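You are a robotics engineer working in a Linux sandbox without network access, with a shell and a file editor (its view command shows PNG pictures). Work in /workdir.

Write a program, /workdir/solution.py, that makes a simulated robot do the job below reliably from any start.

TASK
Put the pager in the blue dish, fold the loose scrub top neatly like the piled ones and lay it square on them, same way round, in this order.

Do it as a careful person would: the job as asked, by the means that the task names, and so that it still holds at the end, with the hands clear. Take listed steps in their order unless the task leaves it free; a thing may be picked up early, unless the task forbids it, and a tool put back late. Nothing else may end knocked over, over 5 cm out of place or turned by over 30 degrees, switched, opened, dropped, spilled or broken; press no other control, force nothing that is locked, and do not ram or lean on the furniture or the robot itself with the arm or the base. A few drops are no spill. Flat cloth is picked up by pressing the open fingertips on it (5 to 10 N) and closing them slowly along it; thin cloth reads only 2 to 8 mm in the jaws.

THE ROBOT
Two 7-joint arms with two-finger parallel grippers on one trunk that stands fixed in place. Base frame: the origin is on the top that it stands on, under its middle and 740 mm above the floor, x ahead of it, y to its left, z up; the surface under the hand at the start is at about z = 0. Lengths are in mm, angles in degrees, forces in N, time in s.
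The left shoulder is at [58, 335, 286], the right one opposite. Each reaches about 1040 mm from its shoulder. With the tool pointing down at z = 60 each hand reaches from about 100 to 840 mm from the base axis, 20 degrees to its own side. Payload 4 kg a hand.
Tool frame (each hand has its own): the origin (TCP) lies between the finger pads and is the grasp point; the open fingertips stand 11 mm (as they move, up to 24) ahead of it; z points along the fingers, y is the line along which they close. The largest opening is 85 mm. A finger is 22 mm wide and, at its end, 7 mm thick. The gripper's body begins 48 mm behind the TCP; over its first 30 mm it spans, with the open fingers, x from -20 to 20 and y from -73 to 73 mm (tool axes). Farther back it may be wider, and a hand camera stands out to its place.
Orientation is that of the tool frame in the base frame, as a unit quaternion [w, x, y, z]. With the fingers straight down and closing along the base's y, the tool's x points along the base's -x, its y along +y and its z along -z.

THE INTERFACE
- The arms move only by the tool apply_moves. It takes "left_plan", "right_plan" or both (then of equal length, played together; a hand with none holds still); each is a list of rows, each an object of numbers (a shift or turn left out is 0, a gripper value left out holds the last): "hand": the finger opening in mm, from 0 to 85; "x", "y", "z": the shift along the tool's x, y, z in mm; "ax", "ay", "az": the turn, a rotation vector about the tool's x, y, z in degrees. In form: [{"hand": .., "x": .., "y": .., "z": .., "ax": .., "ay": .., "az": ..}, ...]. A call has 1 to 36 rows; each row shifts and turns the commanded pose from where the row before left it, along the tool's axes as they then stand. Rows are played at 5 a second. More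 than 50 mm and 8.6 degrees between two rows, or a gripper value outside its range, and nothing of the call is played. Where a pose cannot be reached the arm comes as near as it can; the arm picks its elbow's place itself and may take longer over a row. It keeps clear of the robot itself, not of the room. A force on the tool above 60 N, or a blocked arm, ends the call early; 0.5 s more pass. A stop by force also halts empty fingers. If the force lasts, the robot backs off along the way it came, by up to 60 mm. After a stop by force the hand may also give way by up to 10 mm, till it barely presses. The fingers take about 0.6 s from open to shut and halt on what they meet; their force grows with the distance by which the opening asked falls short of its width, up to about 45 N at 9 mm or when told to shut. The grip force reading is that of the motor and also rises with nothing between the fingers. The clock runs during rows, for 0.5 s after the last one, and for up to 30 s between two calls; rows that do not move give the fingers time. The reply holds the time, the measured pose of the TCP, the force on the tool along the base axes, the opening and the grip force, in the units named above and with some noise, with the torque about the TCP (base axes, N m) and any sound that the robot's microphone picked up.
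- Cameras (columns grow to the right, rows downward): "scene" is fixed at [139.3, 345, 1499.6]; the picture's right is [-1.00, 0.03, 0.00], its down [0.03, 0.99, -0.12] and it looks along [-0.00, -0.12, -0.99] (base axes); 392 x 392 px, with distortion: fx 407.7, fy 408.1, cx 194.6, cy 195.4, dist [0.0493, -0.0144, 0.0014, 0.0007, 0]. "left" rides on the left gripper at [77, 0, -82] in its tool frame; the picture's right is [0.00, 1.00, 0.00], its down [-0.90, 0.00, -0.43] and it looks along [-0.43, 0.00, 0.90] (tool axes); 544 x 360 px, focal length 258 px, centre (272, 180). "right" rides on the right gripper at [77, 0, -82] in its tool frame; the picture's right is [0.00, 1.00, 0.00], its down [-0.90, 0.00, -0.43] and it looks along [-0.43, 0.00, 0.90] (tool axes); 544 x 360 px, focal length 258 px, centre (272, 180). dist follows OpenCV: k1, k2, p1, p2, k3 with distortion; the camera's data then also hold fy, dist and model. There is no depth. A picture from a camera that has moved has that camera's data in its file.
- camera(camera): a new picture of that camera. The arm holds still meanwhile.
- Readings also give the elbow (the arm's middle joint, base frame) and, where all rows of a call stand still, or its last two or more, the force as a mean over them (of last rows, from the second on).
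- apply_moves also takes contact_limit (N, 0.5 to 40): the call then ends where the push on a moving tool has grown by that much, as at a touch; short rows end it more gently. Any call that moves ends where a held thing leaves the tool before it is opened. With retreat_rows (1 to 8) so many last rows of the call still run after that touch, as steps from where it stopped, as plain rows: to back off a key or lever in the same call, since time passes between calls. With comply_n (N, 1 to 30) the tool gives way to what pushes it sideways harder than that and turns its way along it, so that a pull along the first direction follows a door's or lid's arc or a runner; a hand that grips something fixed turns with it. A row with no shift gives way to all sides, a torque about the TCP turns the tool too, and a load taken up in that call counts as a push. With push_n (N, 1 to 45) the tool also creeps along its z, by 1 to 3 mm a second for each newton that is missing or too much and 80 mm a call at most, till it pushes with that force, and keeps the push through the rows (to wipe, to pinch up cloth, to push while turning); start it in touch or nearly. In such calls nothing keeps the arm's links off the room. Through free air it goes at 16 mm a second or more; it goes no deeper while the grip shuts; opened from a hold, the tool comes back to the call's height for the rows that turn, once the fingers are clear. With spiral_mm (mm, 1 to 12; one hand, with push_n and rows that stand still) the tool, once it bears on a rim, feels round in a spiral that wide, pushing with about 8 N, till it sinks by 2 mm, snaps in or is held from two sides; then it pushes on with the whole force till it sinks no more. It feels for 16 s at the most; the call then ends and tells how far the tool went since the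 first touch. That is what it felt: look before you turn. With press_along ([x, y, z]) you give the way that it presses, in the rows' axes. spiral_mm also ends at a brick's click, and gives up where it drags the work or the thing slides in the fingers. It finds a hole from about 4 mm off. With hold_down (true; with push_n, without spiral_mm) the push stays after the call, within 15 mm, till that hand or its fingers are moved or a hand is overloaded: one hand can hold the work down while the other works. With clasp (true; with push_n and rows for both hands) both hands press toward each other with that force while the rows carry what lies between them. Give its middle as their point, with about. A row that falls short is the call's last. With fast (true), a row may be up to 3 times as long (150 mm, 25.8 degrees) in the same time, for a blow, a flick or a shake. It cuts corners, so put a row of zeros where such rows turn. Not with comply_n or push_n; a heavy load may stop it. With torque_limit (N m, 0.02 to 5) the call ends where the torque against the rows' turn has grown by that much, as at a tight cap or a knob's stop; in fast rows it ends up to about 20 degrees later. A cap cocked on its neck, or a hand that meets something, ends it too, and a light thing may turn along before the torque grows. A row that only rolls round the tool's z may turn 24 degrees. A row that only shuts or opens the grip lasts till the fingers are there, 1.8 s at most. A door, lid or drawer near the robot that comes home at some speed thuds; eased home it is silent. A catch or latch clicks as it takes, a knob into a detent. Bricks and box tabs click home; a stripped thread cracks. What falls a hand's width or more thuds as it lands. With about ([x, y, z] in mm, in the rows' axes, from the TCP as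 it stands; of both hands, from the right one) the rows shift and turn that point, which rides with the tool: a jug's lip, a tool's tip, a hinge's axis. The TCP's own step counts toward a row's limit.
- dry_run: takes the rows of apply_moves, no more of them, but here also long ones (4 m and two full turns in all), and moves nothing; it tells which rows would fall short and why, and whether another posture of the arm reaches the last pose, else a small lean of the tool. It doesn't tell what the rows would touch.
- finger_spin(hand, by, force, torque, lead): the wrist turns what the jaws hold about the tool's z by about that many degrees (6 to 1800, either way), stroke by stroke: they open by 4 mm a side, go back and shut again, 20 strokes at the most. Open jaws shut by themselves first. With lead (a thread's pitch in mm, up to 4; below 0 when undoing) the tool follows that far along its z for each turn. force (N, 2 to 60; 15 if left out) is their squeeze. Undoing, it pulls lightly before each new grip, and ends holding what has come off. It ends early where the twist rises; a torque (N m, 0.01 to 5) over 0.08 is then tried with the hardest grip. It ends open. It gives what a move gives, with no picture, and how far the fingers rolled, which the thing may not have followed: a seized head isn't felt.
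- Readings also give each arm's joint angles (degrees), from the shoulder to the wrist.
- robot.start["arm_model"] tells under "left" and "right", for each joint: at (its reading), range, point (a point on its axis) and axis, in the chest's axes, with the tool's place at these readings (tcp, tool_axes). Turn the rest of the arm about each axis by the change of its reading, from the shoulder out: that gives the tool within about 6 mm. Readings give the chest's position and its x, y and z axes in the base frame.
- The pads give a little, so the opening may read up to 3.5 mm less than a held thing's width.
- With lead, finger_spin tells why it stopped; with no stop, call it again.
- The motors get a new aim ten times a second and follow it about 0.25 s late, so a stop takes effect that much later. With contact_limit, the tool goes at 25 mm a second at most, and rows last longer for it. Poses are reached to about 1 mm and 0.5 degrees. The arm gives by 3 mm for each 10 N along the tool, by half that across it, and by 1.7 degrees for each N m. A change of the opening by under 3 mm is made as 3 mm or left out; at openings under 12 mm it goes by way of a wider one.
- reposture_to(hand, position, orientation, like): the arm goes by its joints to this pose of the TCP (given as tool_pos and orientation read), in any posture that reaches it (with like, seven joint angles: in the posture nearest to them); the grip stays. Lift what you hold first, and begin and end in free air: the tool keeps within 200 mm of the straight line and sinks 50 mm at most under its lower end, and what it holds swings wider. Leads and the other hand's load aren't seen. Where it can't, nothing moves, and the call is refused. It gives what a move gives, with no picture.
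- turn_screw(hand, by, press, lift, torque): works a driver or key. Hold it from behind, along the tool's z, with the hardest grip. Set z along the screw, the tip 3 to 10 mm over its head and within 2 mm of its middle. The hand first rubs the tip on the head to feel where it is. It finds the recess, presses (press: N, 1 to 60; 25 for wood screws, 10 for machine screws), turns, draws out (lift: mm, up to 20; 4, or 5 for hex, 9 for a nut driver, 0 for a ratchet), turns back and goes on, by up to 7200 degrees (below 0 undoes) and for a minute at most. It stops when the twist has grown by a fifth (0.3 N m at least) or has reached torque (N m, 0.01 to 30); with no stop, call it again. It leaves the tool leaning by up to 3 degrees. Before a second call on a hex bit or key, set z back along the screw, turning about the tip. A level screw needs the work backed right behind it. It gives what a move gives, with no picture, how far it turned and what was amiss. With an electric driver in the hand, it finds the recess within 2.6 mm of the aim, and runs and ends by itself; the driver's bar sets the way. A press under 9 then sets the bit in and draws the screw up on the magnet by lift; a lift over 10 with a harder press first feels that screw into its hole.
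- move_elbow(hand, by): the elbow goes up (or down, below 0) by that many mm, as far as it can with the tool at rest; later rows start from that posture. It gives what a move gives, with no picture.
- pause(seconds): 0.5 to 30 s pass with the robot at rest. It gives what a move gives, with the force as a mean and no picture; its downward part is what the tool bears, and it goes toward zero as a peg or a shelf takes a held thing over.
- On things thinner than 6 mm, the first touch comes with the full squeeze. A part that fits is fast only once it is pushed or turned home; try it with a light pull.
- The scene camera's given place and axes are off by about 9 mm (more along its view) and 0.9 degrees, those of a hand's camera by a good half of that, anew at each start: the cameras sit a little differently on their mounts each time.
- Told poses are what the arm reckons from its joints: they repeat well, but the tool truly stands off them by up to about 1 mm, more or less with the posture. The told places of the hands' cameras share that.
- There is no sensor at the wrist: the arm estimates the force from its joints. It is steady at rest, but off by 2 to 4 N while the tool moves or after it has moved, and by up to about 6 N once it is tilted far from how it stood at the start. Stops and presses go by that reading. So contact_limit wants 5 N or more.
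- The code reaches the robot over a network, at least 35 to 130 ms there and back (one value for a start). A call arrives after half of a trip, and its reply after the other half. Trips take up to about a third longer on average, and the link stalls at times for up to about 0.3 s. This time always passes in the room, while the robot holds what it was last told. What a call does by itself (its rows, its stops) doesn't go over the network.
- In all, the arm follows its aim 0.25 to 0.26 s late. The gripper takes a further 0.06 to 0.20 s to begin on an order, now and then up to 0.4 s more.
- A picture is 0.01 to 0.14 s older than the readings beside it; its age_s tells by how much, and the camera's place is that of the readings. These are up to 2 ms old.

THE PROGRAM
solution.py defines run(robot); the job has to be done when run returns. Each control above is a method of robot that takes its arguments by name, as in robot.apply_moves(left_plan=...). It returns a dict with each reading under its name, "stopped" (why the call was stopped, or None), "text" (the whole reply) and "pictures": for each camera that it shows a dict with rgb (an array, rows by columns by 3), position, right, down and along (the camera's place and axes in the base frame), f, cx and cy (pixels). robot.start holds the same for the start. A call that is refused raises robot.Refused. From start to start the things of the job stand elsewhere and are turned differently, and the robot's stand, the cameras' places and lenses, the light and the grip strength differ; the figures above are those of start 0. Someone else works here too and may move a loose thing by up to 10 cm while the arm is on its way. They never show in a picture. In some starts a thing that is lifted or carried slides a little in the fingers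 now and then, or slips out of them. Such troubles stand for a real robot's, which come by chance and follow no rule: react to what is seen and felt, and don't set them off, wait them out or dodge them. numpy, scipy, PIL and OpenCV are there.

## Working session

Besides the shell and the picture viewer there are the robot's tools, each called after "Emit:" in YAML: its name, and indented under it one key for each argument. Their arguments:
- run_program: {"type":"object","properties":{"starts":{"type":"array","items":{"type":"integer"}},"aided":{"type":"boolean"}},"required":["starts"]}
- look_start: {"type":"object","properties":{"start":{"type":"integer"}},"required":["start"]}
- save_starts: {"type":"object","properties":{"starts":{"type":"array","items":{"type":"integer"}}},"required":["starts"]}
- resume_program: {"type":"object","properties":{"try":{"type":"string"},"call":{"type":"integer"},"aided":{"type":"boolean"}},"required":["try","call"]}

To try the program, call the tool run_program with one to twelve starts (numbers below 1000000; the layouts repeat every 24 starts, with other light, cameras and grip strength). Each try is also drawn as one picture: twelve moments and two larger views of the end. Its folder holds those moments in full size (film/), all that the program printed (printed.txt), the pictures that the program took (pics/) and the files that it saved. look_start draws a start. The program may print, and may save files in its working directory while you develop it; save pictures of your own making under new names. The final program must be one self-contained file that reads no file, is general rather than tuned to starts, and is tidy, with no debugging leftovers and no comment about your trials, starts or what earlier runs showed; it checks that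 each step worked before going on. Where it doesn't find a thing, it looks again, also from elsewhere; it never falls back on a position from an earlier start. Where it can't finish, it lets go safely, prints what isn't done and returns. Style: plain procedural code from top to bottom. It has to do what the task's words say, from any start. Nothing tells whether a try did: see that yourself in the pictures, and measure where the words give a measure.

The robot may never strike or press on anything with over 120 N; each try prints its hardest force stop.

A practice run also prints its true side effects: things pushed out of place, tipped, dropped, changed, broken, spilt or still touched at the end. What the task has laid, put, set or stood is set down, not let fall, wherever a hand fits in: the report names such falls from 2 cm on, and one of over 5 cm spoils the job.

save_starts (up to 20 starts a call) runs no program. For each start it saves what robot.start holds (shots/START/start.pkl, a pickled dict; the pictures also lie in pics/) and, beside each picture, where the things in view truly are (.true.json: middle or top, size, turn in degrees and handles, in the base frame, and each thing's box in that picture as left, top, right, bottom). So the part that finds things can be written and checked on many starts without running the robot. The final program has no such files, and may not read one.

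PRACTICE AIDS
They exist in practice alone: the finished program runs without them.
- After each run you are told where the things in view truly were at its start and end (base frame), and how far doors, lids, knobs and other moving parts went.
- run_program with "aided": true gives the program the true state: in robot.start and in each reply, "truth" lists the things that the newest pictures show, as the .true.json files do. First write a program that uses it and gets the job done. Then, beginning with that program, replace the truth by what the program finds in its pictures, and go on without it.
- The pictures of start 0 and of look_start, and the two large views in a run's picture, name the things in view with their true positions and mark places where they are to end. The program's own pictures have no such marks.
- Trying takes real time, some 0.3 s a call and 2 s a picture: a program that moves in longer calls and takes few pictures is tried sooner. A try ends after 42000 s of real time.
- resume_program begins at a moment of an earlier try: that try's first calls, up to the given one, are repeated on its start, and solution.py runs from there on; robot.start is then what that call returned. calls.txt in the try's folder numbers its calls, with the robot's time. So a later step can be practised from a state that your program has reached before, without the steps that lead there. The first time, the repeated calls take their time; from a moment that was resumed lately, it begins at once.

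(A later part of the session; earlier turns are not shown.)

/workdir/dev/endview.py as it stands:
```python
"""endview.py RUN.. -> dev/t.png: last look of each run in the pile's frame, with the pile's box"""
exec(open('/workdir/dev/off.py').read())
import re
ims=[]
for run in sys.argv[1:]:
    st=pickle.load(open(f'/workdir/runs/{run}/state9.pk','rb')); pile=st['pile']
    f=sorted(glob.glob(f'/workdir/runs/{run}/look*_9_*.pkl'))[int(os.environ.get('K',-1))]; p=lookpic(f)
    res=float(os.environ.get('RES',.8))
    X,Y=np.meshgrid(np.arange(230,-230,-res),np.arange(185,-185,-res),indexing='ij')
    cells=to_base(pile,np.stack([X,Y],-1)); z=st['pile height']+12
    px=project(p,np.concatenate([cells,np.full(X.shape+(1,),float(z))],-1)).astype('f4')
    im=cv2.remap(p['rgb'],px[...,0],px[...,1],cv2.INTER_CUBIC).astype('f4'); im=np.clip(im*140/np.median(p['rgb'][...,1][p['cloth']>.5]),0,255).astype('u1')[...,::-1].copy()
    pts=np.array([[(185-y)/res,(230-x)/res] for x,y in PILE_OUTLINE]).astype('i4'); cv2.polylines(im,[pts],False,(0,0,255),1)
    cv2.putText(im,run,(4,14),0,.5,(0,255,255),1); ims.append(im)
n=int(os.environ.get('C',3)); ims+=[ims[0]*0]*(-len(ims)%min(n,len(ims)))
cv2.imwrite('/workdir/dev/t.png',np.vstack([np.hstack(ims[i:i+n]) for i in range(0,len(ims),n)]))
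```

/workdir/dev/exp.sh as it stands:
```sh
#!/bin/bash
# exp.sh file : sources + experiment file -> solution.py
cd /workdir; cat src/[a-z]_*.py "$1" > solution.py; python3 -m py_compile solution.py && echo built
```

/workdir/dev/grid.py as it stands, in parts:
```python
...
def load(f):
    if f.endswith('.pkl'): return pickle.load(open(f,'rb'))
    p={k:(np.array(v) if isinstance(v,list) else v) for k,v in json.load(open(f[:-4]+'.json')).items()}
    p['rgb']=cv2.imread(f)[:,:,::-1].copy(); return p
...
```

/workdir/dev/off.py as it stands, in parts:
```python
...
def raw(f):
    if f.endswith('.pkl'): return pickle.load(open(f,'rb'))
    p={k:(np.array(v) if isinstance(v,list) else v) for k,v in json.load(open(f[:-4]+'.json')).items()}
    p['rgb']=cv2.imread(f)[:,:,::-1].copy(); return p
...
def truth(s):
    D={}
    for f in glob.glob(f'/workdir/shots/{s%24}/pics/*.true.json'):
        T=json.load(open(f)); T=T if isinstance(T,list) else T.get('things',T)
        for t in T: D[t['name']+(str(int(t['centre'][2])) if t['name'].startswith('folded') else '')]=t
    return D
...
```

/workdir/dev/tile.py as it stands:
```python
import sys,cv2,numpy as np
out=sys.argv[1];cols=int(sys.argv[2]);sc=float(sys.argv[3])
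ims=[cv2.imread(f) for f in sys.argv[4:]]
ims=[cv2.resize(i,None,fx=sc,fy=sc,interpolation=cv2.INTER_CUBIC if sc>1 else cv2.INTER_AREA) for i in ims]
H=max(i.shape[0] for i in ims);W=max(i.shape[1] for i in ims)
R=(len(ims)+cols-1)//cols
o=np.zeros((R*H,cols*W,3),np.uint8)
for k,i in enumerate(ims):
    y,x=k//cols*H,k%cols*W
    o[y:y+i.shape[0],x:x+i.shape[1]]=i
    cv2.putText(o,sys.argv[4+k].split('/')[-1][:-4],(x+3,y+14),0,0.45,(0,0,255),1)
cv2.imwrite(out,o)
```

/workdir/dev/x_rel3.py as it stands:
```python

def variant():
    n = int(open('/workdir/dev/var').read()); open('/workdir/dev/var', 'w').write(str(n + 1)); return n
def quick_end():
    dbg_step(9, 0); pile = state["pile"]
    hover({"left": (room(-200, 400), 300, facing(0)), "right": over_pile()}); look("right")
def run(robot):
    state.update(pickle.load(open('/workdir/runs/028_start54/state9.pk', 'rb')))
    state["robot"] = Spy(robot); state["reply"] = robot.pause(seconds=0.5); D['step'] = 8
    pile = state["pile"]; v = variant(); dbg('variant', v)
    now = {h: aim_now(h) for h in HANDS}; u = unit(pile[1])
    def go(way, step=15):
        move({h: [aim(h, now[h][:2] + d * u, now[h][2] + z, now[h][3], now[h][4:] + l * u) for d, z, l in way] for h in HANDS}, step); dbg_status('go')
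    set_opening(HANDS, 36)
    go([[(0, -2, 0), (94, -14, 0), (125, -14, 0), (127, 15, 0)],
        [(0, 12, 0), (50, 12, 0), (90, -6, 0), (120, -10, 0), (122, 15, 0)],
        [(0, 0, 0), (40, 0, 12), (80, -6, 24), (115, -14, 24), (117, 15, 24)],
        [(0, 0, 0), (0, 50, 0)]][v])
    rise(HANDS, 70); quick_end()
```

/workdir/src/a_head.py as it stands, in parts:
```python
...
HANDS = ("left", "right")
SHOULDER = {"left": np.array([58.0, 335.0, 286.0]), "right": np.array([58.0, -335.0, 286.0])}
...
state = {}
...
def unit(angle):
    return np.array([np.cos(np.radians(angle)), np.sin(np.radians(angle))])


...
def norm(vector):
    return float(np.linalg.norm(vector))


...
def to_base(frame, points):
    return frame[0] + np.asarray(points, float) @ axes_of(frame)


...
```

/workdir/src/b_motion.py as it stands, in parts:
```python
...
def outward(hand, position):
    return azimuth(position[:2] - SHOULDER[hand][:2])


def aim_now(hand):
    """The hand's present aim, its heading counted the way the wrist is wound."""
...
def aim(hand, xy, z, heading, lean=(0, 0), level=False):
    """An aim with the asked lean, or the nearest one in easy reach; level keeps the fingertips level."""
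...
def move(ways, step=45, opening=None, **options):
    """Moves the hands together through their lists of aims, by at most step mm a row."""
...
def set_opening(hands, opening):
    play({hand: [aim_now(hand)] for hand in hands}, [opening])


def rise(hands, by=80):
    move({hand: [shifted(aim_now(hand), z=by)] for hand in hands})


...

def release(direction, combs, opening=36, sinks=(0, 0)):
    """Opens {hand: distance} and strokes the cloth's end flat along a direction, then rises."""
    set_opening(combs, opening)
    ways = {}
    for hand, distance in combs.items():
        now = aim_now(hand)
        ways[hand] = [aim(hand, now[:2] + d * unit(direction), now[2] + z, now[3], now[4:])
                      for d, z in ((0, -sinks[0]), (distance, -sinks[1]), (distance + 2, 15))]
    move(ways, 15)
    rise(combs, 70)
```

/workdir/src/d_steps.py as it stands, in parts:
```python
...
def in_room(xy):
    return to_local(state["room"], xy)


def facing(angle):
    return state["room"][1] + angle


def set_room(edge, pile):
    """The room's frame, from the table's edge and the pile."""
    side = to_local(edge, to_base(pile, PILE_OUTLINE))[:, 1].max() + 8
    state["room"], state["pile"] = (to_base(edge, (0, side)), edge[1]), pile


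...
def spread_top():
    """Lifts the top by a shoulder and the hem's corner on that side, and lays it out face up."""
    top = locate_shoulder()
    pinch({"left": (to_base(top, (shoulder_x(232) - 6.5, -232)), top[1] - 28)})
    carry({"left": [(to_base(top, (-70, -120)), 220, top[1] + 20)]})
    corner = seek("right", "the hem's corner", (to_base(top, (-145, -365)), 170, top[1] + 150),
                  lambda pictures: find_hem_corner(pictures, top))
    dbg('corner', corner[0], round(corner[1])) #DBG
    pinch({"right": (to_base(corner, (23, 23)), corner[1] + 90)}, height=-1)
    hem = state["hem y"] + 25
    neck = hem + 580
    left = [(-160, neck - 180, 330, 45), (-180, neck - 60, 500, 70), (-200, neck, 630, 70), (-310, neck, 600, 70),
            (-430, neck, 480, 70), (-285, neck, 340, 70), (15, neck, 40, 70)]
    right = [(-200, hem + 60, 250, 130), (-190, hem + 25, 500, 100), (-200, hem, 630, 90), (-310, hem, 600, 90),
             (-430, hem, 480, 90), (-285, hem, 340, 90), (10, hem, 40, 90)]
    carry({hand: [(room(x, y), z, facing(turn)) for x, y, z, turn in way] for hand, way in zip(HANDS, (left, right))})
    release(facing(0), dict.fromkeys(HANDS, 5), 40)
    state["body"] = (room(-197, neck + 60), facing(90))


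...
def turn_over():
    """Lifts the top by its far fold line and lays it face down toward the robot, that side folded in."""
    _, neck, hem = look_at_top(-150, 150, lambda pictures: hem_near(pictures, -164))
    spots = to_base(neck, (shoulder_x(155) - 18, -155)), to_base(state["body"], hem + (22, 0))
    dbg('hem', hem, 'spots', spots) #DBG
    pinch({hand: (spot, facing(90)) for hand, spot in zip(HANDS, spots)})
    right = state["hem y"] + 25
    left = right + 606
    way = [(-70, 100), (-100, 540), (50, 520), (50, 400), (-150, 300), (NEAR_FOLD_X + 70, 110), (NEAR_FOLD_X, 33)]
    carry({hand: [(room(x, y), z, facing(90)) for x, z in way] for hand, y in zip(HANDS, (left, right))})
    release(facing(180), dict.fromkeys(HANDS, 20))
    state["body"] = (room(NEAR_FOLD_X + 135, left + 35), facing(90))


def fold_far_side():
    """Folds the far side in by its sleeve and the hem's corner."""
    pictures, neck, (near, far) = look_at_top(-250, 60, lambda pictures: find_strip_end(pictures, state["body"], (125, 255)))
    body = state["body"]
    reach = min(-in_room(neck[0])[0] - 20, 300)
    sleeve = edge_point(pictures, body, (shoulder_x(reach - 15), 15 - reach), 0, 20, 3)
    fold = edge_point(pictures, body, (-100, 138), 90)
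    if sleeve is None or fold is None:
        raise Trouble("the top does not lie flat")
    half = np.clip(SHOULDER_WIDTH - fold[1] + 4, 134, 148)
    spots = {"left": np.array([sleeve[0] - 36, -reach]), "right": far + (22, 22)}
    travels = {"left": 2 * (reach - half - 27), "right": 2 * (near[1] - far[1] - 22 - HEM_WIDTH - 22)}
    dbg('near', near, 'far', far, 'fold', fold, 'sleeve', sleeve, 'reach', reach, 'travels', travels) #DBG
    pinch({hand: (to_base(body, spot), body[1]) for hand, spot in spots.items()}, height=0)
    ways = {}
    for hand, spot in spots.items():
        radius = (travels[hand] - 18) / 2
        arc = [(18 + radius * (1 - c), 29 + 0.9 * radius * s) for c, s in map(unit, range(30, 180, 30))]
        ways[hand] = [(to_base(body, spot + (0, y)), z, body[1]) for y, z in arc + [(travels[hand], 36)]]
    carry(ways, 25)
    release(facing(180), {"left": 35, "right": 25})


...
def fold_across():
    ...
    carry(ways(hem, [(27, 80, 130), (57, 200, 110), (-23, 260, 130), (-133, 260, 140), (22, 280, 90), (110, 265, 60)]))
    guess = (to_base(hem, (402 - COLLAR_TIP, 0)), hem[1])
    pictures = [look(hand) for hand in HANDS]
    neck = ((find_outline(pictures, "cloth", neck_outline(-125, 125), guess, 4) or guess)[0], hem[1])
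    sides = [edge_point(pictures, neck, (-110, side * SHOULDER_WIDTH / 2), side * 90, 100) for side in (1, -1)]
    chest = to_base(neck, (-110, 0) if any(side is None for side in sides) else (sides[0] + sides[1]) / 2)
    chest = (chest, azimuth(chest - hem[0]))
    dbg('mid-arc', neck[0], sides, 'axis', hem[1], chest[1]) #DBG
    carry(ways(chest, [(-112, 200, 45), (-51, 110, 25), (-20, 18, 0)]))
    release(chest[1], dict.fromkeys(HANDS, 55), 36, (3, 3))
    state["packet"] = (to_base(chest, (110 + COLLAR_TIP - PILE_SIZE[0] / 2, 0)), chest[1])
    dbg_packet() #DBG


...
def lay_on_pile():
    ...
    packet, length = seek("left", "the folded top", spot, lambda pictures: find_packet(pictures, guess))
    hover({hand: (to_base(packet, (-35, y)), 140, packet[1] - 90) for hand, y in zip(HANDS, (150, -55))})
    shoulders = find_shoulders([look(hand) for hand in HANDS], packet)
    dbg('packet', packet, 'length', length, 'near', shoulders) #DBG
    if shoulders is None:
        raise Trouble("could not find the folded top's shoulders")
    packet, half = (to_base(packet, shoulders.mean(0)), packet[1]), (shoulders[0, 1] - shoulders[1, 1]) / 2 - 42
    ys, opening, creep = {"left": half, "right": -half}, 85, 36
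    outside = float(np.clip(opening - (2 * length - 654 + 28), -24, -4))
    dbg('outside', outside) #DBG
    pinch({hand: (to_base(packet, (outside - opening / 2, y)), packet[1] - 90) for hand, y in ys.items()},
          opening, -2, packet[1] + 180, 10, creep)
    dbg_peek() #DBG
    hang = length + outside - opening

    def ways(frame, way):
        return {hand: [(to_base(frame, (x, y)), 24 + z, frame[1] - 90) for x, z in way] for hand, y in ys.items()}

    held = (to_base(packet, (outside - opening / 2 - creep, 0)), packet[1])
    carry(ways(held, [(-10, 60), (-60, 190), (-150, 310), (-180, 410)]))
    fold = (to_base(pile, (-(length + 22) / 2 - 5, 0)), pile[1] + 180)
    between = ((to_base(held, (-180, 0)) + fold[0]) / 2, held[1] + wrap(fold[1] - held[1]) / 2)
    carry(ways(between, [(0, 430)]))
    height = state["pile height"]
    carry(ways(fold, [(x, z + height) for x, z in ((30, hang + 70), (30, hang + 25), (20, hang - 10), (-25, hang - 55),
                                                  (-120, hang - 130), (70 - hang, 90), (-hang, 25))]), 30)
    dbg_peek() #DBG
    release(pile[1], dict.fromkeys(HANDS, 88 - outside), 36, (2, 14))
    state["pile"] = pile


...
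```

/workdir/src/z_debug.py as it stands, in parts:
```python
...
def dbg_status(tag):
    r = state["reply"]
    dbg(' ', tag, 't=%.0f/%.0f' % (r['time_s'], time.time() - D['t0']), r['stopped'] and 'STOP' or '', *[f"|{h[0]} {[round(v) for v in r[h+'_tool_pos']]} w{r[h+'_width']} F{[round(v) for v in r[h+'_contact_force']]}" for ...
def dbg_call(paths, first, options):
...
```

View /workdir/dev/t.png

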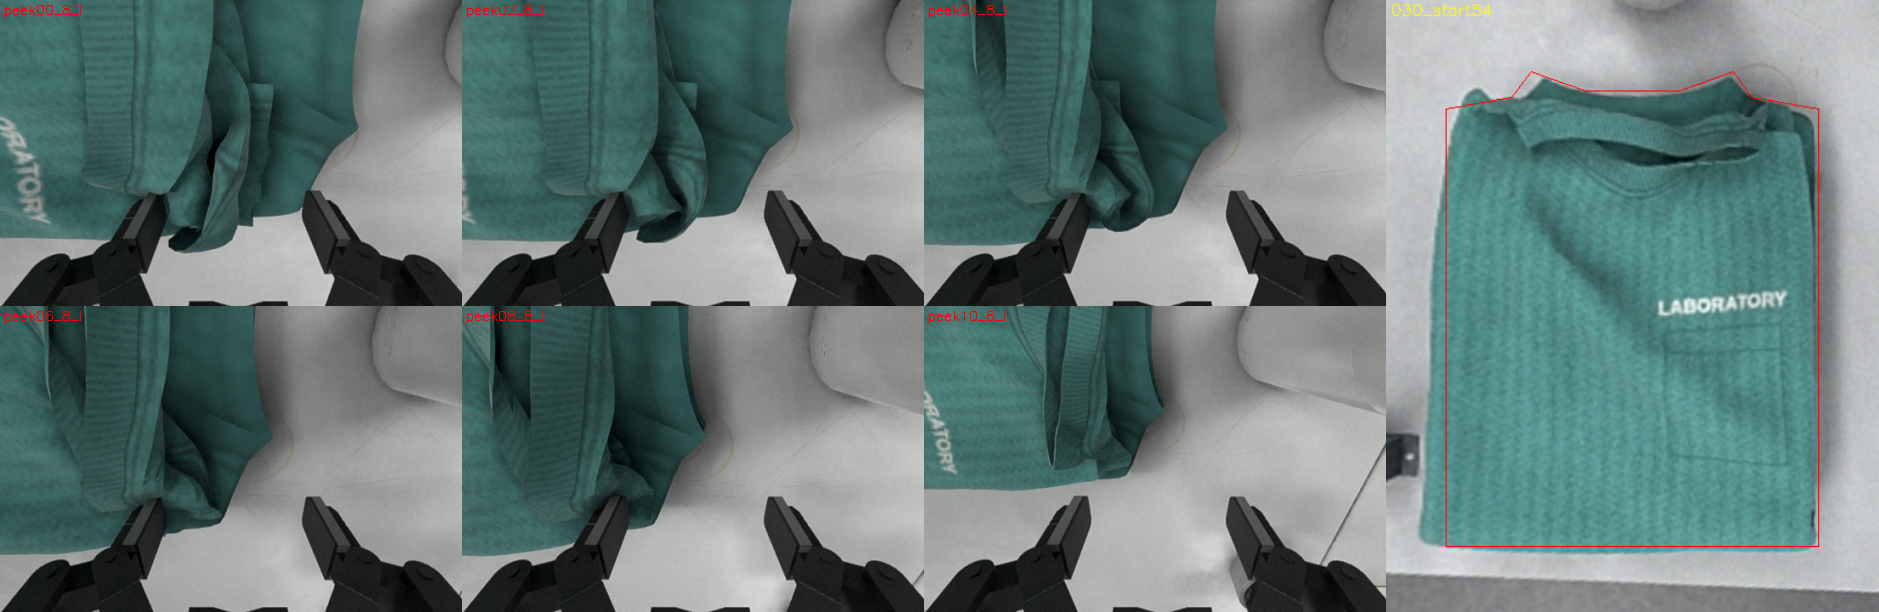

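```bash
cd /workdir; sed -i "s|/workdir/dev/var'|/workdir/dev/counter'|g" dev/x_rel3.py; echo -n 0 > dev/counter; dev/exp.sh dev/x_rel3.py; cat dev/counter; grep -n counter solution.py
```

```text
built
0364:    """Points along counter-clockwise outlines, with their outward normals."""
1068:    n = int(open('/workdir/dev/counter').read()); open('/workdir/dev/counter', 'w').write(str(n + 1)); return n
```

Emit:
resume_program:
  try: "028_start54"
  call: 100
  aided: true

```text
start 54: the program ran to its end; ended at 234 s after 6 calls; force stops 0; side effects: none; picture: runs/035_start54/film.png
truly, at the start (base frame, mm): pager middle [127.0, -61.0, 10.0], turned 81.0 degrees; dish top [180.0, 608.0, 4.0], turned 120.0 degrees; teal scrub top middle [301.0, 279.0, 7.0], its own corners (two of the hem, then the upper outer ends) [[549.0, 418.0, 2.0], [353.0, -38.0, 2.0], [370.0, -26.0, 5.0], [251.0, 339.0, 9.0]], the middle of its top edge [485.0, 340.0, 6.0], 49% lying open; folded teal scrub top middle [358.0, -327.0, 49.0], turned 92.0 degrees; folded teal scrub top middle [349.0, -325.0, 29.0], turned 93.0 degrees; blue dish middle [180.0, 608.0, 13.0], turned 120.0 degrees; folded teal scrub top middle [343.0, -328.0, 9.0], turned 90.0 degrees
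truly, at the end (base frame, mm): pager middle [178.0, 607.0, 14.0], turned -60.0 degrees; dish top [180.0, 608.0, 4.0], turned 120.0 degrees; teal scrub top middle [393.0, -333.0, 70.0], its own corners (two of the hem, then the upper outer ends) [[274.0, -406.0, 67.0], [243.0, -277.0, 64.0], [344.0, -382.0, 77.0], [307.0, -396.0, 70.0]], the middle of its top edge [215.0, -324.0, 60.0], 28% lying open; folded teal scrub top middle [358.0, -327.0, 49.0], turned 92.0 degrees; folded teal scrub top middle [349.0, -325.0, 29.0], turned 93.0 degrees; folded teal scrub top middle [343.0, -328.0, 9.0], turned 90.0 degrees
```

Emit:
resume_program:
  try: "028_start54"
  call: 100
  aided: true

```text
start 54: the program ran to its end; ended at 235 s after 6 calls; force stops 0; side effects: none; picture: runs/036_start54/film.png
truly, at the start (base frame, mm): pager middle [127.0, -61.0, 10.0], turned 81.0 degrees; dish top [180.0, 608.0, 4.0], turned 120.0 degrees; teal scrub top middle [301.0, 279.0, 7.0], its own corners (two of the hem, then the upper outer ends) [[549.0, 418.0, 2.0], [353.0, -38.0, 2.0], [370.0, -26.0, 5.0], [251.0, 339.0, 9.0]], the middle of its top edge [485.0, 340.0, 6.0], 49% lying open; folded teal scrub top middle [358.0, -327.0, 49.0], turned 92.0 degrees; folded teal scrub top middle [349.0, -325.0, 29.0], turned 93.0 degrees; blue dish middle [180.0, 608.0, 13.0], turned 120.0 degrees; folded teal scrub top middle [343.0, -328.0, 9.0], turned 90.0 degrees
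truly, at the end (base frame, mm): pager middle [178.0, 607.0, 14.0], turned -60.0 degrees; dish top [180.0, 608.0, 4.0], turned 120.0 degrees; teal scrub top middle [394.0, -333.0, 70.0], its own corners (two of the hem, then the upper outer ends) [[274.0, -406.0, 68.0], [243.0, -277.0, 64.0], [346.0, -381.0, 79.0], [307.0, -396.0, 69.0]], the middle of its top edge [217.0, -327.0, 61.0], 28% lying open; folded teal scrub top middle [358.0, -327.0, 49.0], turned 92.0 degrees; folded teal scrub top middle [349.0, -325.0, 29.0], turned 93.0 degrees; folded teal scrub top middle [343.0, -328.0, 9.0], turned 90.0 degrees
```

Emit:
resume_program:
  try: "028_start54"
  call: 100
  aided: true

```text
start 54: the program ran to its end; ended at 234 s after 6 calls; force stops 0; side effects: none; picture: runs/037_start54/film.png
truly, at the start (base frame, mm): pager middle [127.0, -61.0, 10.0], turned 81.0 degrees; dish top [180.0, 608.0, 4.0], turned 120.0 degrees; teal scrub top middle [301.0, 279.0, 7.0], its own corners (two of the hem, then the upper outer ends) [[549.0, 418.0, 2.0], [353.0, -38.0, 2.0], [370.0, -26.0, 5.0], [251.0, 339.0, 9.0]], the middle of its top edge [485.0, 340.0, 6.0], 49% lying open; folded teal scrub top middle [358.0, -327.0, 49.0], turned 92.0 degrees; folded teal scrub top middle [349.0, -325.0, 29.0], turned 93.0 degrees; blue dish middle [180.0, 608.0, 13.0], turned 120.0 degrees; folded teal scrub top middle [343.0, -328.0, 9.0], turned 90.0 degrees
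truly, at the end (base frame, mm): pager middle [178.0, 607.0, 14.0], turned -60.0 degrees; dish top [180.0, 608.0, 4.0], turned 120.0 degrees; teal scrub top middle [393.0, -333.0, 70.0], its own corners (two of the hem, then the upper outer ends) [[274.0, -406.0, 68.0], [243.0, -278.0, 64.0], [345.0, -381.0, 76.0], [307.0, -396.0, 69.0]], the middle of its top edge [213.0, -327.0, 61.0], 29% lying open; folded teal scrub top middle [358.0, -327.0, 49.0], turned 92.0 degrees; folded teal scrub top middle [349.0, -325.0, 29.0], turned 93.0 degrees; folded teal scrub top middle [343.0, -328.0, 9.0], turned 90.0 degrees
```

```bash
cd /workdir; RS=$(ls runs | tail -3); for R in $RS; do cat runs/$R/log.txt | cut -c1-150 | grep -v "=="; done; C=4 RES=0.9 python3 dev/endview.py $RS
```

```text
variant 0
  go t=227/104  |l [155, -227, 120] w36.0 F[0, 0, -1] |r [161, -434, 121] w36.0 F[1, 1, 2]
   TRUE H- (274 -406 67) H+ (243 -277 64) T+ (344 -382 77) T- (307 -396 70) neck (215 -324 60) top 95
   CORNERS ((-194 152 64) (-189 -133 77) (142 -117 64) (124 140 71)) neck (142 -4) H ((86 79) (112 -50)) 0.28
variant 1
  go t=227/99  |l [160, -228, 120] w36.0 F[0, 0, -1] |r [166, -434, 121] w36.0 F[1, 0, 2]
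   TRUE H- (274 -406 68) H+ (243 -277 64) T+ (346 -381 79) T- (307 -396 69) neck (217 -327 61) top 98
   CORNERS ((-194 151 63) (-190 -133 76) (137 -121 71) (123 140 68)) neck (140 -1) H ((86 79) (112 -50)) 0.28
variant 2
  go t=226/106  |l [164, -228, 120] w36.0 F[0, 0, -2] |r [170, -433, 122] w36.0 F[2, 1, 1]
   TRUE H- (274 -406 68) H+ (243 -278 64) T+ (345 -381 76) T- (307 -396 69) neck (213 -327 61) top 92
   CORNERS ((-194 151 63) (-189 -133 77) (141 -115 65) (125 140 64)) neck (144 -1) H ((86 79) (112 -49)) 0.29
```

View /workdir/dev/t.png

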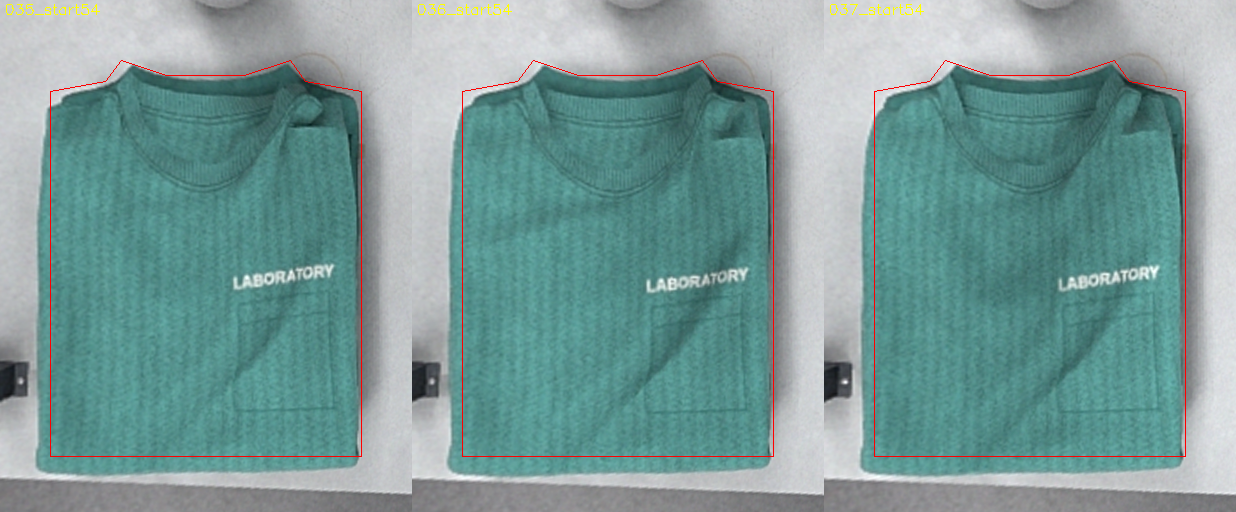

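```bash
cd /workdir; cat dev/mock.py | head -70; python3 - <<'E'
import pickle
s=pickle.load(open('/workdir/shots/0/start.pkl','rb'))
for j in s['arm_model']['left']['joints'] if 'joints' in s['arm_model']['left'] else s['arm_model']['left'].items(): print(j)
E
```

```text
exec(open('/workdir/dev/off.py').read())
os.makedirs('/tmp/mock',exist_ok=True); os.chdir('/tmp/mock')
B=len(sys.argv)>1 and sys.argv[1]=='B'
W=(np.array([230,-540.]) if B else np.zeros(2),44.6 if B else 0)
def w(p): return to_base(W,p)
def wf(p,a): return (w(p),W[1]+a)
SC=dict(pile=wf((370,-320),184),dish=wf((390,640),150),pager=wf((170,-70),83),top=wf((513,298),0))
exec(os.environ.get('SC',''))
class Mock:
    class Refused(Exception): pass
    def __init__(s):
        s.p={'left':np.array([442,624,279.]),'right':np.array([375,23,295.])}; s.R={h:orientation(180,(0,0)) for h in HANDS}
        s.w={h:85.2 for h in HANDS}; s.t=0; s.rel={'left':140,'right':133}; s.start=s.reply(None); s.held=None
    def reply(s,stop):
        r={'time_s':s.t,'stopped':stop,'text':''}
        for h in HANDS:
            q=Rotation.from_matrix(s.R[h]).as_quat(); r.update({h+'_tool_pos':list(s.p[h]),h+'_orientation':[q[3],*q[:3]],h+'_width':s.w[h],h+'_contact_force':[0,0,0],h+'_joint angles':[0]*6+[s.rel[h]*(-1 if h=='left' else 1)]})
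        return r
    def apply_moves(s,contact_limit=None,push_n=None,**plans):
        stop=None; assert len({len(v) for v in plans.values()})==1
        for k,rows in plans.items():
            h=k[:-5]; assert 1<=len(rows)<=36; worst=0; ml=0; mr=0
            for r in rows:
                d=np.array([r['x'],r['y'],r['z']]); a=np.array([r['ax'],r['ay'],r['az']]); assert norm(d)<=50 and norm(a)<=8.6
                s.p[h]=s.p[h]+s.R[h]@d; s.R[h]=s.R[h]@Rotation.from_rotvec(a,degrees=True).as_matrix()
                if 'hand' in r:
                    assert 0<=r['hand']<=85; s.w[h]=max(r['hand'],4)
                    if r['hand']==37: s.w[h]=45; s.held=h
                    elif s.held==h: s.held=None; SC['pager']=(s.p[h][:2].copy(),azimuth(s.R[h][:,0]))
                ln=np.degrees(np.arccos(np.clip(-s.R[h][2,2],-1,1)))*unit(azimuth(s.R[h][:,2])); hd=-azimuth(orientation(0,ln).T@s.R[h][:,0])
                s.rel[h]+=wrap(hd-outward(h,s.p[h])-s.rel[h]); worst=max(worst,strain(h,s.p[h],ln[None])[0]); ml=max(ml,norm(ln)); mr=max(mr,abs(s.rel[h]))
                if contact_limit and D['step']==2 and s.p[h][2]<72: stop='contact'; break
            if worst>2500 or ml>30 or mr>140: print('      !',h,s.p[h].round(),'strain',round(worst**.5),'lean',round(ml),'rel',round(mr))
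        s.t+=len(rows)*.2+.5; return s.reply(stop)
    def camera(s,camera):
        h=camera; A=s.R[h]@TC; pic=dict(position=s.p[h]+s.R[h]@[77,0,-82.],right=A[:,0],down=A[:,1],along=A[:,2],f=258.,cx=272.,cy=180.)
        v,u=np.mgrid[:360,:544]; ray=A[:,2]+((u-272)/258)[...,None]*A[:,0]+((v-180)/258)[...,None]*A[:,1]
        def at(z): return pic['position'][:2]+ray[...,:2]*((z-pic['position'][2])/np.minimum(ray[...,2],-1e-3))[...,None]
        im=np.full((360,544,3),190,'u1'); im[to_local(W,at(0))[...,0]>598]=90
        def poly(fr,pts,z,c):
            m=np.zeros((1600,1600),'u1'); cv2.fillPoly(m,[np.round(np.array(pts)+800).astype('i4')],1)
            L=(to_local(fr,at(z))+800).astype('f4'); im[cv2.remap(m,L[...,0],L[...,1],cv2.INTER_NEAREST)>0]=c
        teal=(70,150,140); st=D['step']; b=state.get('body'); text=lambda fr,c,z:poly((to_base(fr,c),fr[1]),rectangle((12,100)),z,(240,240,240))
        if st<=3:
            poly(SC['top'],neck_outline(-364,120)+[(-300,200),(-380,-260),(-281,-290)],4,teal); text(SC['top'],LETTERING,6)
            if s.w['left']<10: poly((to_base(SC['top'],(-140,-380)),SC['top'][1]+65),[(0,0),(400,0),(0,220)],2,teal)
        if st==4: poly(b,neck_outline(-190,220)+[(-660,220),(-660,-200)],4,teal)
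        if st==5: poly(b,neck_outline(-310,135)+[(-660,135),(-660,-250),(-263,-250),(-280,-310)],4,teal)
        if st==6:
            if s.w['left']<10: b=(to_base(b,(-268,6)),b[1])
            poly(b,neck_outline(-141,141)+[(-660,136),(-660,-136)],6,teal)
        if st==8: poly((to_base(state['packet'],(165,0)),state['packet'][1]),neck_outline(-141,141)+[(-352,138),(-352,-138)],12,teal)
        poly(SC['dish'],rectangle(DISH_SIZE),20,(20,60,170)); poly(SC['pile'],PILE_OUTLINE,50,teal); text(SC['pile'],(-16,-72),60)
        if not s.held:
            poly(SC['pager'],rectangle(PAGER_SIZE),20,(30,30,30)); poly((to_base(SC['pager'],(0,7)),SC['pager'][1]),rectangle((60,20)),20,(175,195,150))
        pic['rgb']=im; return {'pictures':{h:pic}}
run(Mock())
('at', [-22.3, 25.72, 24.27, 80.13, -10.58, 76.45, -132.94])
('range', [[-175.0, 175.0], [-126.0, 126.0], [-175.0, 175.0], [2.0, 145.0], [-175.0, 175.0], [-117.0, 117.0], [-175.0, 175.0]])
('point', [[60.0, 330.0, -128.3], [58.0, 335.0, 0.0], [140.0, 375.5, 189.6], [228.9, 405.7, 378.0], [371.6, 549.2, 327.8], [442.1, 624.3, 302.8], [442.1, 624.0, 135.4]])
('axis', [[0.0, 0.0, -1.0], [-0.3795, 0.9252, 0.0], [0.4016, 0.1647, 0.9009], [-0.6886, 0.7029, 0.1784], [0.6637, 0.71, -0.2353], [-0.7305, 0.6829, 0.0], [-0.0008, -0.0009, -1.0]])
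('slides', [False, False, False, False, False, False, False])
('tcp', [442.0, 623.9, -6.7])
('tool_axes', [[-1.0, 0.0022, 0.0008], [0.0022, 1.0, -0.0009], [-0.0008, -0.0009, -1.0]])
```

View /workdir/runs/028_start49/film/10_214s.png

```text
The path /workdir/runs/028_start49/film/10_214s.png does not exist. Please provide a valid path.
```

```bash
cd /workdir; cat > dev/fk.py <<'E'
import pickle,numpy as np
from scipy.spatial.transform import Rotation as Rot
AM=pickle.load(open('/workdir/shots/0/start.pkl','rb'))['arm_model']
def fk(hand,q):
    m=AM[hand]; P=np.array(m['point']+[m['tcp']],float); A=np.array(m['axis'],float)
    for i in range(7):
        R=Rot.from_rotvec(A[i]/np.linalg.norm(A[i])*np.radians(q[i]-m['at'][i])).as_matrix()
        P[i+1:]=(P[i+1:]-P[i])@R.T+P[i]; A[i+1:]=A[i+1:]@R.T
    return P+[0,0,285.9]
E
python3 - <<'E'
exec(open('/workdir/dev/fk.py').read()); np.set_printoptions(precision=0,suppress=True)
print(fk('left',(46.7,71.4,-76.9,70.7,68.2,84.4,-27.2))[[1,3,5,7]]); print(fk('right',(24.7,32.1,80.1,141,-36.5,47.6,-2.9))[[1,3,5,7]])
E
ls runs/028_start49/film; grep -n "SHORT" runs/02[2-7]*/log.txt | cut -c1-170 | head
```

```text
[[  64.  334.  286.]
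 [ 340.   48.  426.]
 [ 209. -237.  401.]
 [ 210. -237.   92.]]
[[  62. -335.  286.]
 [ 272. -244.  639.]
 [ 267. -460.  411.]
 [ 220. -443.  105.]]
00_0s.png
01_13s.png
02_36s.png
03_49s.png
04_67s.png
05_86s.png
06_110s.png
07_129s.png
08_153s.png
09_172s.png
10_205s.png
11_229s.png
runs/022_start25/log.txt:27:   SHORT left 5.2 0.2 [456. 188. 220.  19.  -0.   0.] (8.6 21.4 -15.2 98.8 6.2 60.5 -44.8) time_s: 61.6
runs/022_start25/log.txt:61:   SHORT left 5.5 0.3 [435.  -6. 289.   0.   0.   0.] (21.7 31.9 -35.2 73.3 17.9 80.2 -55.6) time_s: 160.6
runs/022_start70/log.txt:59:   SHORT left 5.7 1.5 [ 425. -108.   26.   -0.    0.    5.] (42 55.4 -18.5 74.1 21.1 56.5 -65.1) time_s: 161.1
runs/023_start28/log.txt:76:   SHORT left 8.3 0.2 [ 174. -224.  119.  -81.   -0.   -0.] (61.1 49.5 -34.1 76 28.4 62.7 -17.5)
```

```bash
cd /workdir; python3 - <<'E'
p='src/b_motion.py'; s=open(p).read()
i=s.index("def release(")
s=s[:i]+'''def release(direction, stroke, hands=HANDS, opening=36):
    """Opens the hands and strokes the cloth's end flat along a direction, through [(distance, rise, lean), ...]."""
    set_opening(hands, opening)
    way, starts = unit(direction), {hand: aim_now(hand) for hand in hands}
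    move({hand: [aim(hand, start[:2] + d * way, start[2] + z, start[3], start[4:] + lean * way) for d, z, lean in stroke]
          for hand, start in starts.items()}, 15)
    rise(hands, 85)
'''
open(p,'w').write(s)
p='src/d_steps.py'; s=open(p).read()
s=s.replace("release(facing(0), dict.fromkeys(HANDS, 5), 40)","release(facing(0), [(5, 0, 0), (7, 15, 0)], opening=40)")
s=s.replace("release(facing(180), dict.fromkeys(HANDS, 20))","release(facing(180), [(20, 0, 0), (22, 15, 0)])")
s=s.replace('release(facing(180), {"left": 35, "right": 25})','release(facing(180), [(31, 0, 0), (33, 15, 0)])')
s=s.replace("release(chest[1], dict.fromkeys(HANDS, 55), 36, (3, 3))","release(chest[1], [(0, -3, 0), (55, -3, 0), (57, 15, 0)])")
s=s.replace("release(pile[1], dict.fromkeys(HANDS, 88 - outside), 36, (2, 14))","release(pile[1], [(40, 0, 12), (80, -6, 24), (115, -14, 24)])")
s=s.replace("[(-112, 200, 45), (-51, 110, 25), (-20, 18, 0)]","[(-107, 200, 45), (-46, 110, 25), (-15, 18, 0)]")
s=s.replace("opening - (2 * length - 654 + 28), -24, -4))","opening - (2 * length - 654 + 25), -20, 2))")
s=s.replace("-(length + 22) / 2 - 5, 0","-(length + 22) / 2, 0")
open(p,'w').write(s)
p='src/z_debug.py'; s=open(p).read()
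s=s.replace("""F{[round(v) for v in r[h+'_contact_force']]}" for""","""F{[round(v) for v in r[h+'_contact_force']]} j3={round(r[h+'_joint angles'][2])}" for""")
open(p,'w').write(s)
E
python3 - <<'E'
exec(open('/workdir/dev/off.py').read())
for s in (3,15,16,19):
    T=truth(s); print(s)
    for k,t in T.items():
        if any(w in k for w in ('pager','blue dish','scrub')): print('  ',k,t.get('centre'),t.get('yaw',t.get('turn')),t.get('neck'),t.get('own_corners'))
E
ls shots/3/pics; python3 dev/tile.py dev/t.png 2 1.6 shots/{3,15,16,19}/pics/*scene.png
```

```text
3
   pager [439.0, -435.0, 10.0] -171.0 None None
   teal scrub top [343.0, -93.0, 7.0] None [435.0, 78.0, 6.0] [[428.0, 178.0, 2.0], [598.0, -287.0, 2.0], [603.0, -268.0, 5.0], [266.0, -83.0, 9.0]]
   folded teal scrub top49 [774.0, -484.0, 49.0] 141.0 None None
   folded teal scrub top29 [770.0, -492.0, 29.0] 142.0 None None
   folded teal scrub top9 [769.0, -498.0, 9.0] 139.0 None None
15
   pager [455.0, -462.0, 10.0] -171.0 None None
   teal scrub top [319.0, -69.0, 7.0] None [412.0, 102.0, 6.0] [[405.0, 202.0, 2.0], [573.0, -264.0, 2.0], [578.0, -245.0, 5.0], [242.0, -59.0, 9.0]]
   folded teal scrub top49 [725.0, -490.0, 49.0] 149.0 None None
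   folded teal scrub top29 [715.0, -492.0, 29.0] 150.0 None None
   folded teal scrub top9 [719.0, -503.0, 9.0] 147.0 None None
   blue dish [127.0, 195.0, 13.0] 138.0 None None
16
   pager [467.0, -474.0, 10.0] 148.0 None None
   teal scrub top [306.0, -88.0, 7.0] None [397.0, 83.0, 6.0] [[390.0, 183.0, 2.0], [561.0, -282.0, 2.0], [565.0, -262.0, 5.0], [228.0, -79.0, 9.0]]
   folded teal scrub top49 [765.0, -453.0, 49.0] 144.0 None None
19
   pager [428.0, -456.0, 10.0] 155.0 None None
   teal scrub top [305.0, -89.0, 7.0] None [385.0, 88.0, 6.0] [[371.0, 188.0, 2.0], [572.0, -265.0, 2.0], [575.0, -246.0, 5.0], [227.0, -84.0, 9.0]]
   folded teal scrub top49 [751.0, -487.0, 49.0] 151.0 None None
   folded teal scrub top29 [740.0, -487.0, 29.0] 152.0 None None
   folded teal scrub top9 [744.0, -497.0, 9.0] 149.0 None None
000_left.json
000_left.png
000_left.true.json
000_right.json
000_right.png
000_right.true.json
000_scene.json
000_scene.png
000_scene.true.json
```

View /workdir/dev/t.png

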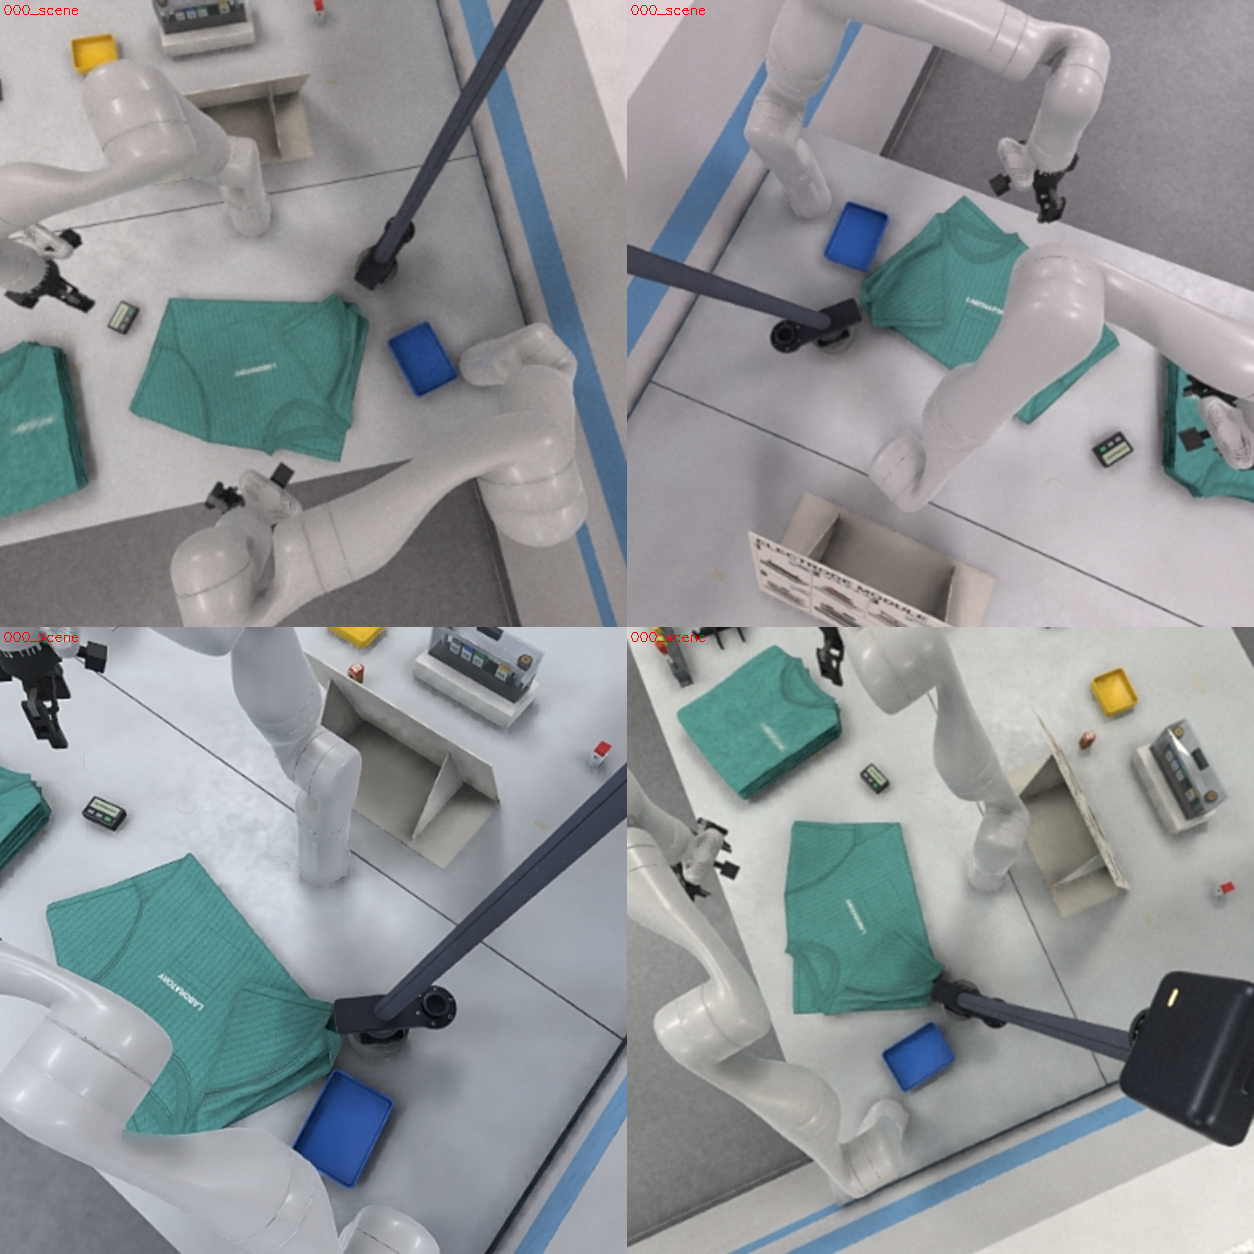

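```bash
cd /workdir; python3 - <<'E'
exec(open('/workdir/dev/off.py').read())
for s in (0,1,4,3,15,16,19):
    T=truth(s); B=s in (3,15,16,19)
    e=(456*unit(44.6),44.6) if B else (np.array([598.,0]),0)
    p=T.get('folded teal scrub top49')
    if p is None: continue
    k=[k for k in p if 'turn' in k or 'yaw' in k][0]
    pile=(np.array(p['centre'][:2]),p[k]+90); set_room(e,pile); r=lambda q:in_room(np.array(q[:2],float)).round().tolist()
    t=T['teal scrub top']; d=T.get('blue dish')
    print(s,'L',r(SHOULDER['left']),'R',r(SHOULDER['right']),'pole',r((0,0)),'pile',r(pile[0]),round(pile[1]-e[1]),'dish',d and (r(d['centre']),round(d[k]-e[1])),'neck',r(t['neck']),'H+',r(t['own_corners'][1]),'H-',r(t['own_corners'][0]))
    for nm,q in (('hang',(-190,-100)),('rel',(75,-100)),('hangR',(-190,100)),('relR',(75,100))):
        w=to_base(pile,q); h='right' if nm[-1]=='R' else 'left'; print('    ',nm,r(w),round(norm(w-SHOULDER[h][:2])),'az',round(outward(h,w)-pile[1]+180),end='')
    print()
E
python3 - <<'E'
import json,glob
for f in glob.glob('/workdir/shots/15/pics/*scene.true.json'):
    T=json.load(open(f)); T=T if isinstance(T,list) else T.get('things',T)
    for t in T: print(t['name'],t.get('centre'),t.get('size'))
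E
```

```text
0 L [-540.0, 482.0] R [-540.0, -188.0] pole [-598.0, 147.0] pile [-249.0, -163.0] 185 dish ([-417.0, 774.0], 62) neck [-85.0, 445.0] H+ [-228.0, 71.0] H- [-19.0, 521.0]
     hang [-68.0, -47.0] 709 az -53     rel [-332.0, -70.0] 590 az -74     hangR [-51.0, -246.0] 492 az -12     relR [-315.0, -269.0] 239 az -25
1 L [-540.0, 511.0] R [-540.0, -159.0] pole [-598.0, 176.0] pile [-219.0, -157.0] 183 dish ([-364.0, 804.0], 78) neck [-85.0, 474.0] H+ [-228.0, 100.0] H- [-19.0, 550.0]
     hang [-34.0, -47.0] 753 az -51     rel [-299.0, -61.0] 621 az -70     hangR [-24.0, -247.0] 523 az -13     relR [-289.0, -261.0] 271 az -25
4 L [-540.0, 478.0] R [-540.0, -192.0] pole [-598.0, 143.0] pile [-240.0, -175.0] 189 dish ([-214.0, 794.0], 117) neck [-85.0, 441.0] H+ [-228.0, 67.0] H- [-19.0, 517.0]
     hang [-68.0, -46.0] 706 az -57     rel [-330.0, -88.0] 604 az -79     hangR [-37.0, -244.0] 506 az -15     relR [-298.0, -285.0] 259 az -30
3 L [-179.0, 919.0] R [-650.0, 442.0] pole [-456.0, 721.0] pile [-245.0, -167.0] 186 dish None neck [-92.0, 471.0] H+ [-232.0, 97.0] H- [-26.0, 547.0]
     hang [-67.0, -47.0] 972 az -90     rel [-330.0, -76.0] 1006 az -105     hangR [-45.0, -246.0] 916 az -55     relR [-308.0, -275.0] 794 az -71
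15 L [-179.0, 867.0] R [-650.0, 390.0] pole [-456.0, 669.0] pile [-284.0, -189.0] 194 dish ([-229.0, 719.0], 93) neck [-91.0, 453.0] H+ [-233.0, 79.0] H- [-26.0, 529.0]
     hang [-125.0, -45.0] 913 az -101     rel [-381.0, -110.0] 998 az -116     hangR [-75.0, -238.0] 852 az -62     relR [-332.0, -304.0] 764 az -80
16 L [-179.0, 882.0] R [-650.0, 405.0] pole [-456.0, 684.0] pile [-229.0, -176.0] 189 dish None neck [-115.0, 464.0] H+ [-255.0, 89.0] H- [-50.0, 540.0]
     hang [-58.0, -46.0] 936 az -92     rel [-320.0, -89.0] 981 az -108     hangR [-26.0, -243.0] 900 az -55     relR [-287.0, -287.0] 781 az -72
19 L [-179.0, 878.0] R [-650.0, 401.0] pole [-456.0, 681.0] pile [-263.0, -193.0] 196 dish None neck [-120.0, 473.0] H+ [-235.0, 90.0] H- [-60.0, 554.0]
     hang [-109.0, -44.0] 925 az -102     rel [-363.0, -119.0] 1014 az -117     hangR [-53.0, -236.0] 873 az -63     relR [-307.0, -311.0] 790 az -81
pager [455.0, -462.0, 10.0] [72.0, 46.0, 20.0]
dish None [104.0, 144.0]
teal scrub top [319.0, -69.0, 7.0] None
folded teal scrub top [725.0, -490.0, 49.0] [286.0, 372.0, 20.0]
folded teal scrub top [715.0, -492.0, 29.0] [286.0, 372.0, 20.0]
folded teal scrub top [719.0, -503.0, 9.0] [286.0, 372.0, 20.0]
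blue dish [127.0, 195.0, 13.0] [110.0, 150.0, 25.0]
```

```bash
cd /workdir; cat > dev/planB.py <<'E'
exec(open('/workdir/dev/off.py').read())
ims=[]
for s in map(int,sys.argv[1:]):
    T=truth(s); e=(456*unit(44.6),44.6); p=T['folded teal scrub top49']; k=[k for k in p if 'turn' in k or 'yaw' in k][0]
    set_room(e,(np.array(p['centre'][:2]),p[k]+90))
    q=raw(f'/workdir/shots/{s}/pics/000_scene.png'); res=1.8
    X,Y=np.meshgrid(np.arange(150,-1000,-res),np.arange(1100,-420,-res),indexing='ij')
    c=to_base(state['room'],np.stack([X,Y],-1)); P=np.concatenate([c,np.zeros(X.shape+(1,))],-1)-q['position']
    cam=np.stack([P@q['right'],P@q['down'],P@q['along']],-1).reshape(-1,3)
    px=cv2.projectPoints(cam,np.zeros(3),np.zeros(3),np.array([[q['f'],0,q['cx']],[0,q.get('fy',q['f']),q['cy']],[0,0,1]]),np.array(q['dist']))[0].reshape(X.shape+(2,)).astype('f4')
    im=cv2.remap(q['rgb'],px[...,0],px[...,1],cv2.INTER_CUBIC)[...,::-1].copy(); f=lambda x,y:(int((1100-y)/res),int((150-x)/res))
    for x in range(0,-1000,-200): cv2.line(im,f(x,1100),f(x,-420),(0,0,255),1); cv2.putText(im,str(x),f(x,1095),0,.4,(0,0,255))
    for y in range(-400,1100,200): cv2.line(im,f(150,y),f(-1000,y),(0,0,255),1); cv2.putText(im,str(y),f(120,y),0,.4,(0,255,255))
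    for b in (SHOULDER['left'][:2],SHOULDER['right'][:2],np.zeros(2)): cv2.circle(im,f(*in_room(b)),4,(0,255,255),-1)
    ims.append(im)
cv2.imwrite('/workdir/dev/t.png',np.hstack(ims))
E
python3 dev/planB.py 15 19
```

```text
(no output)
```

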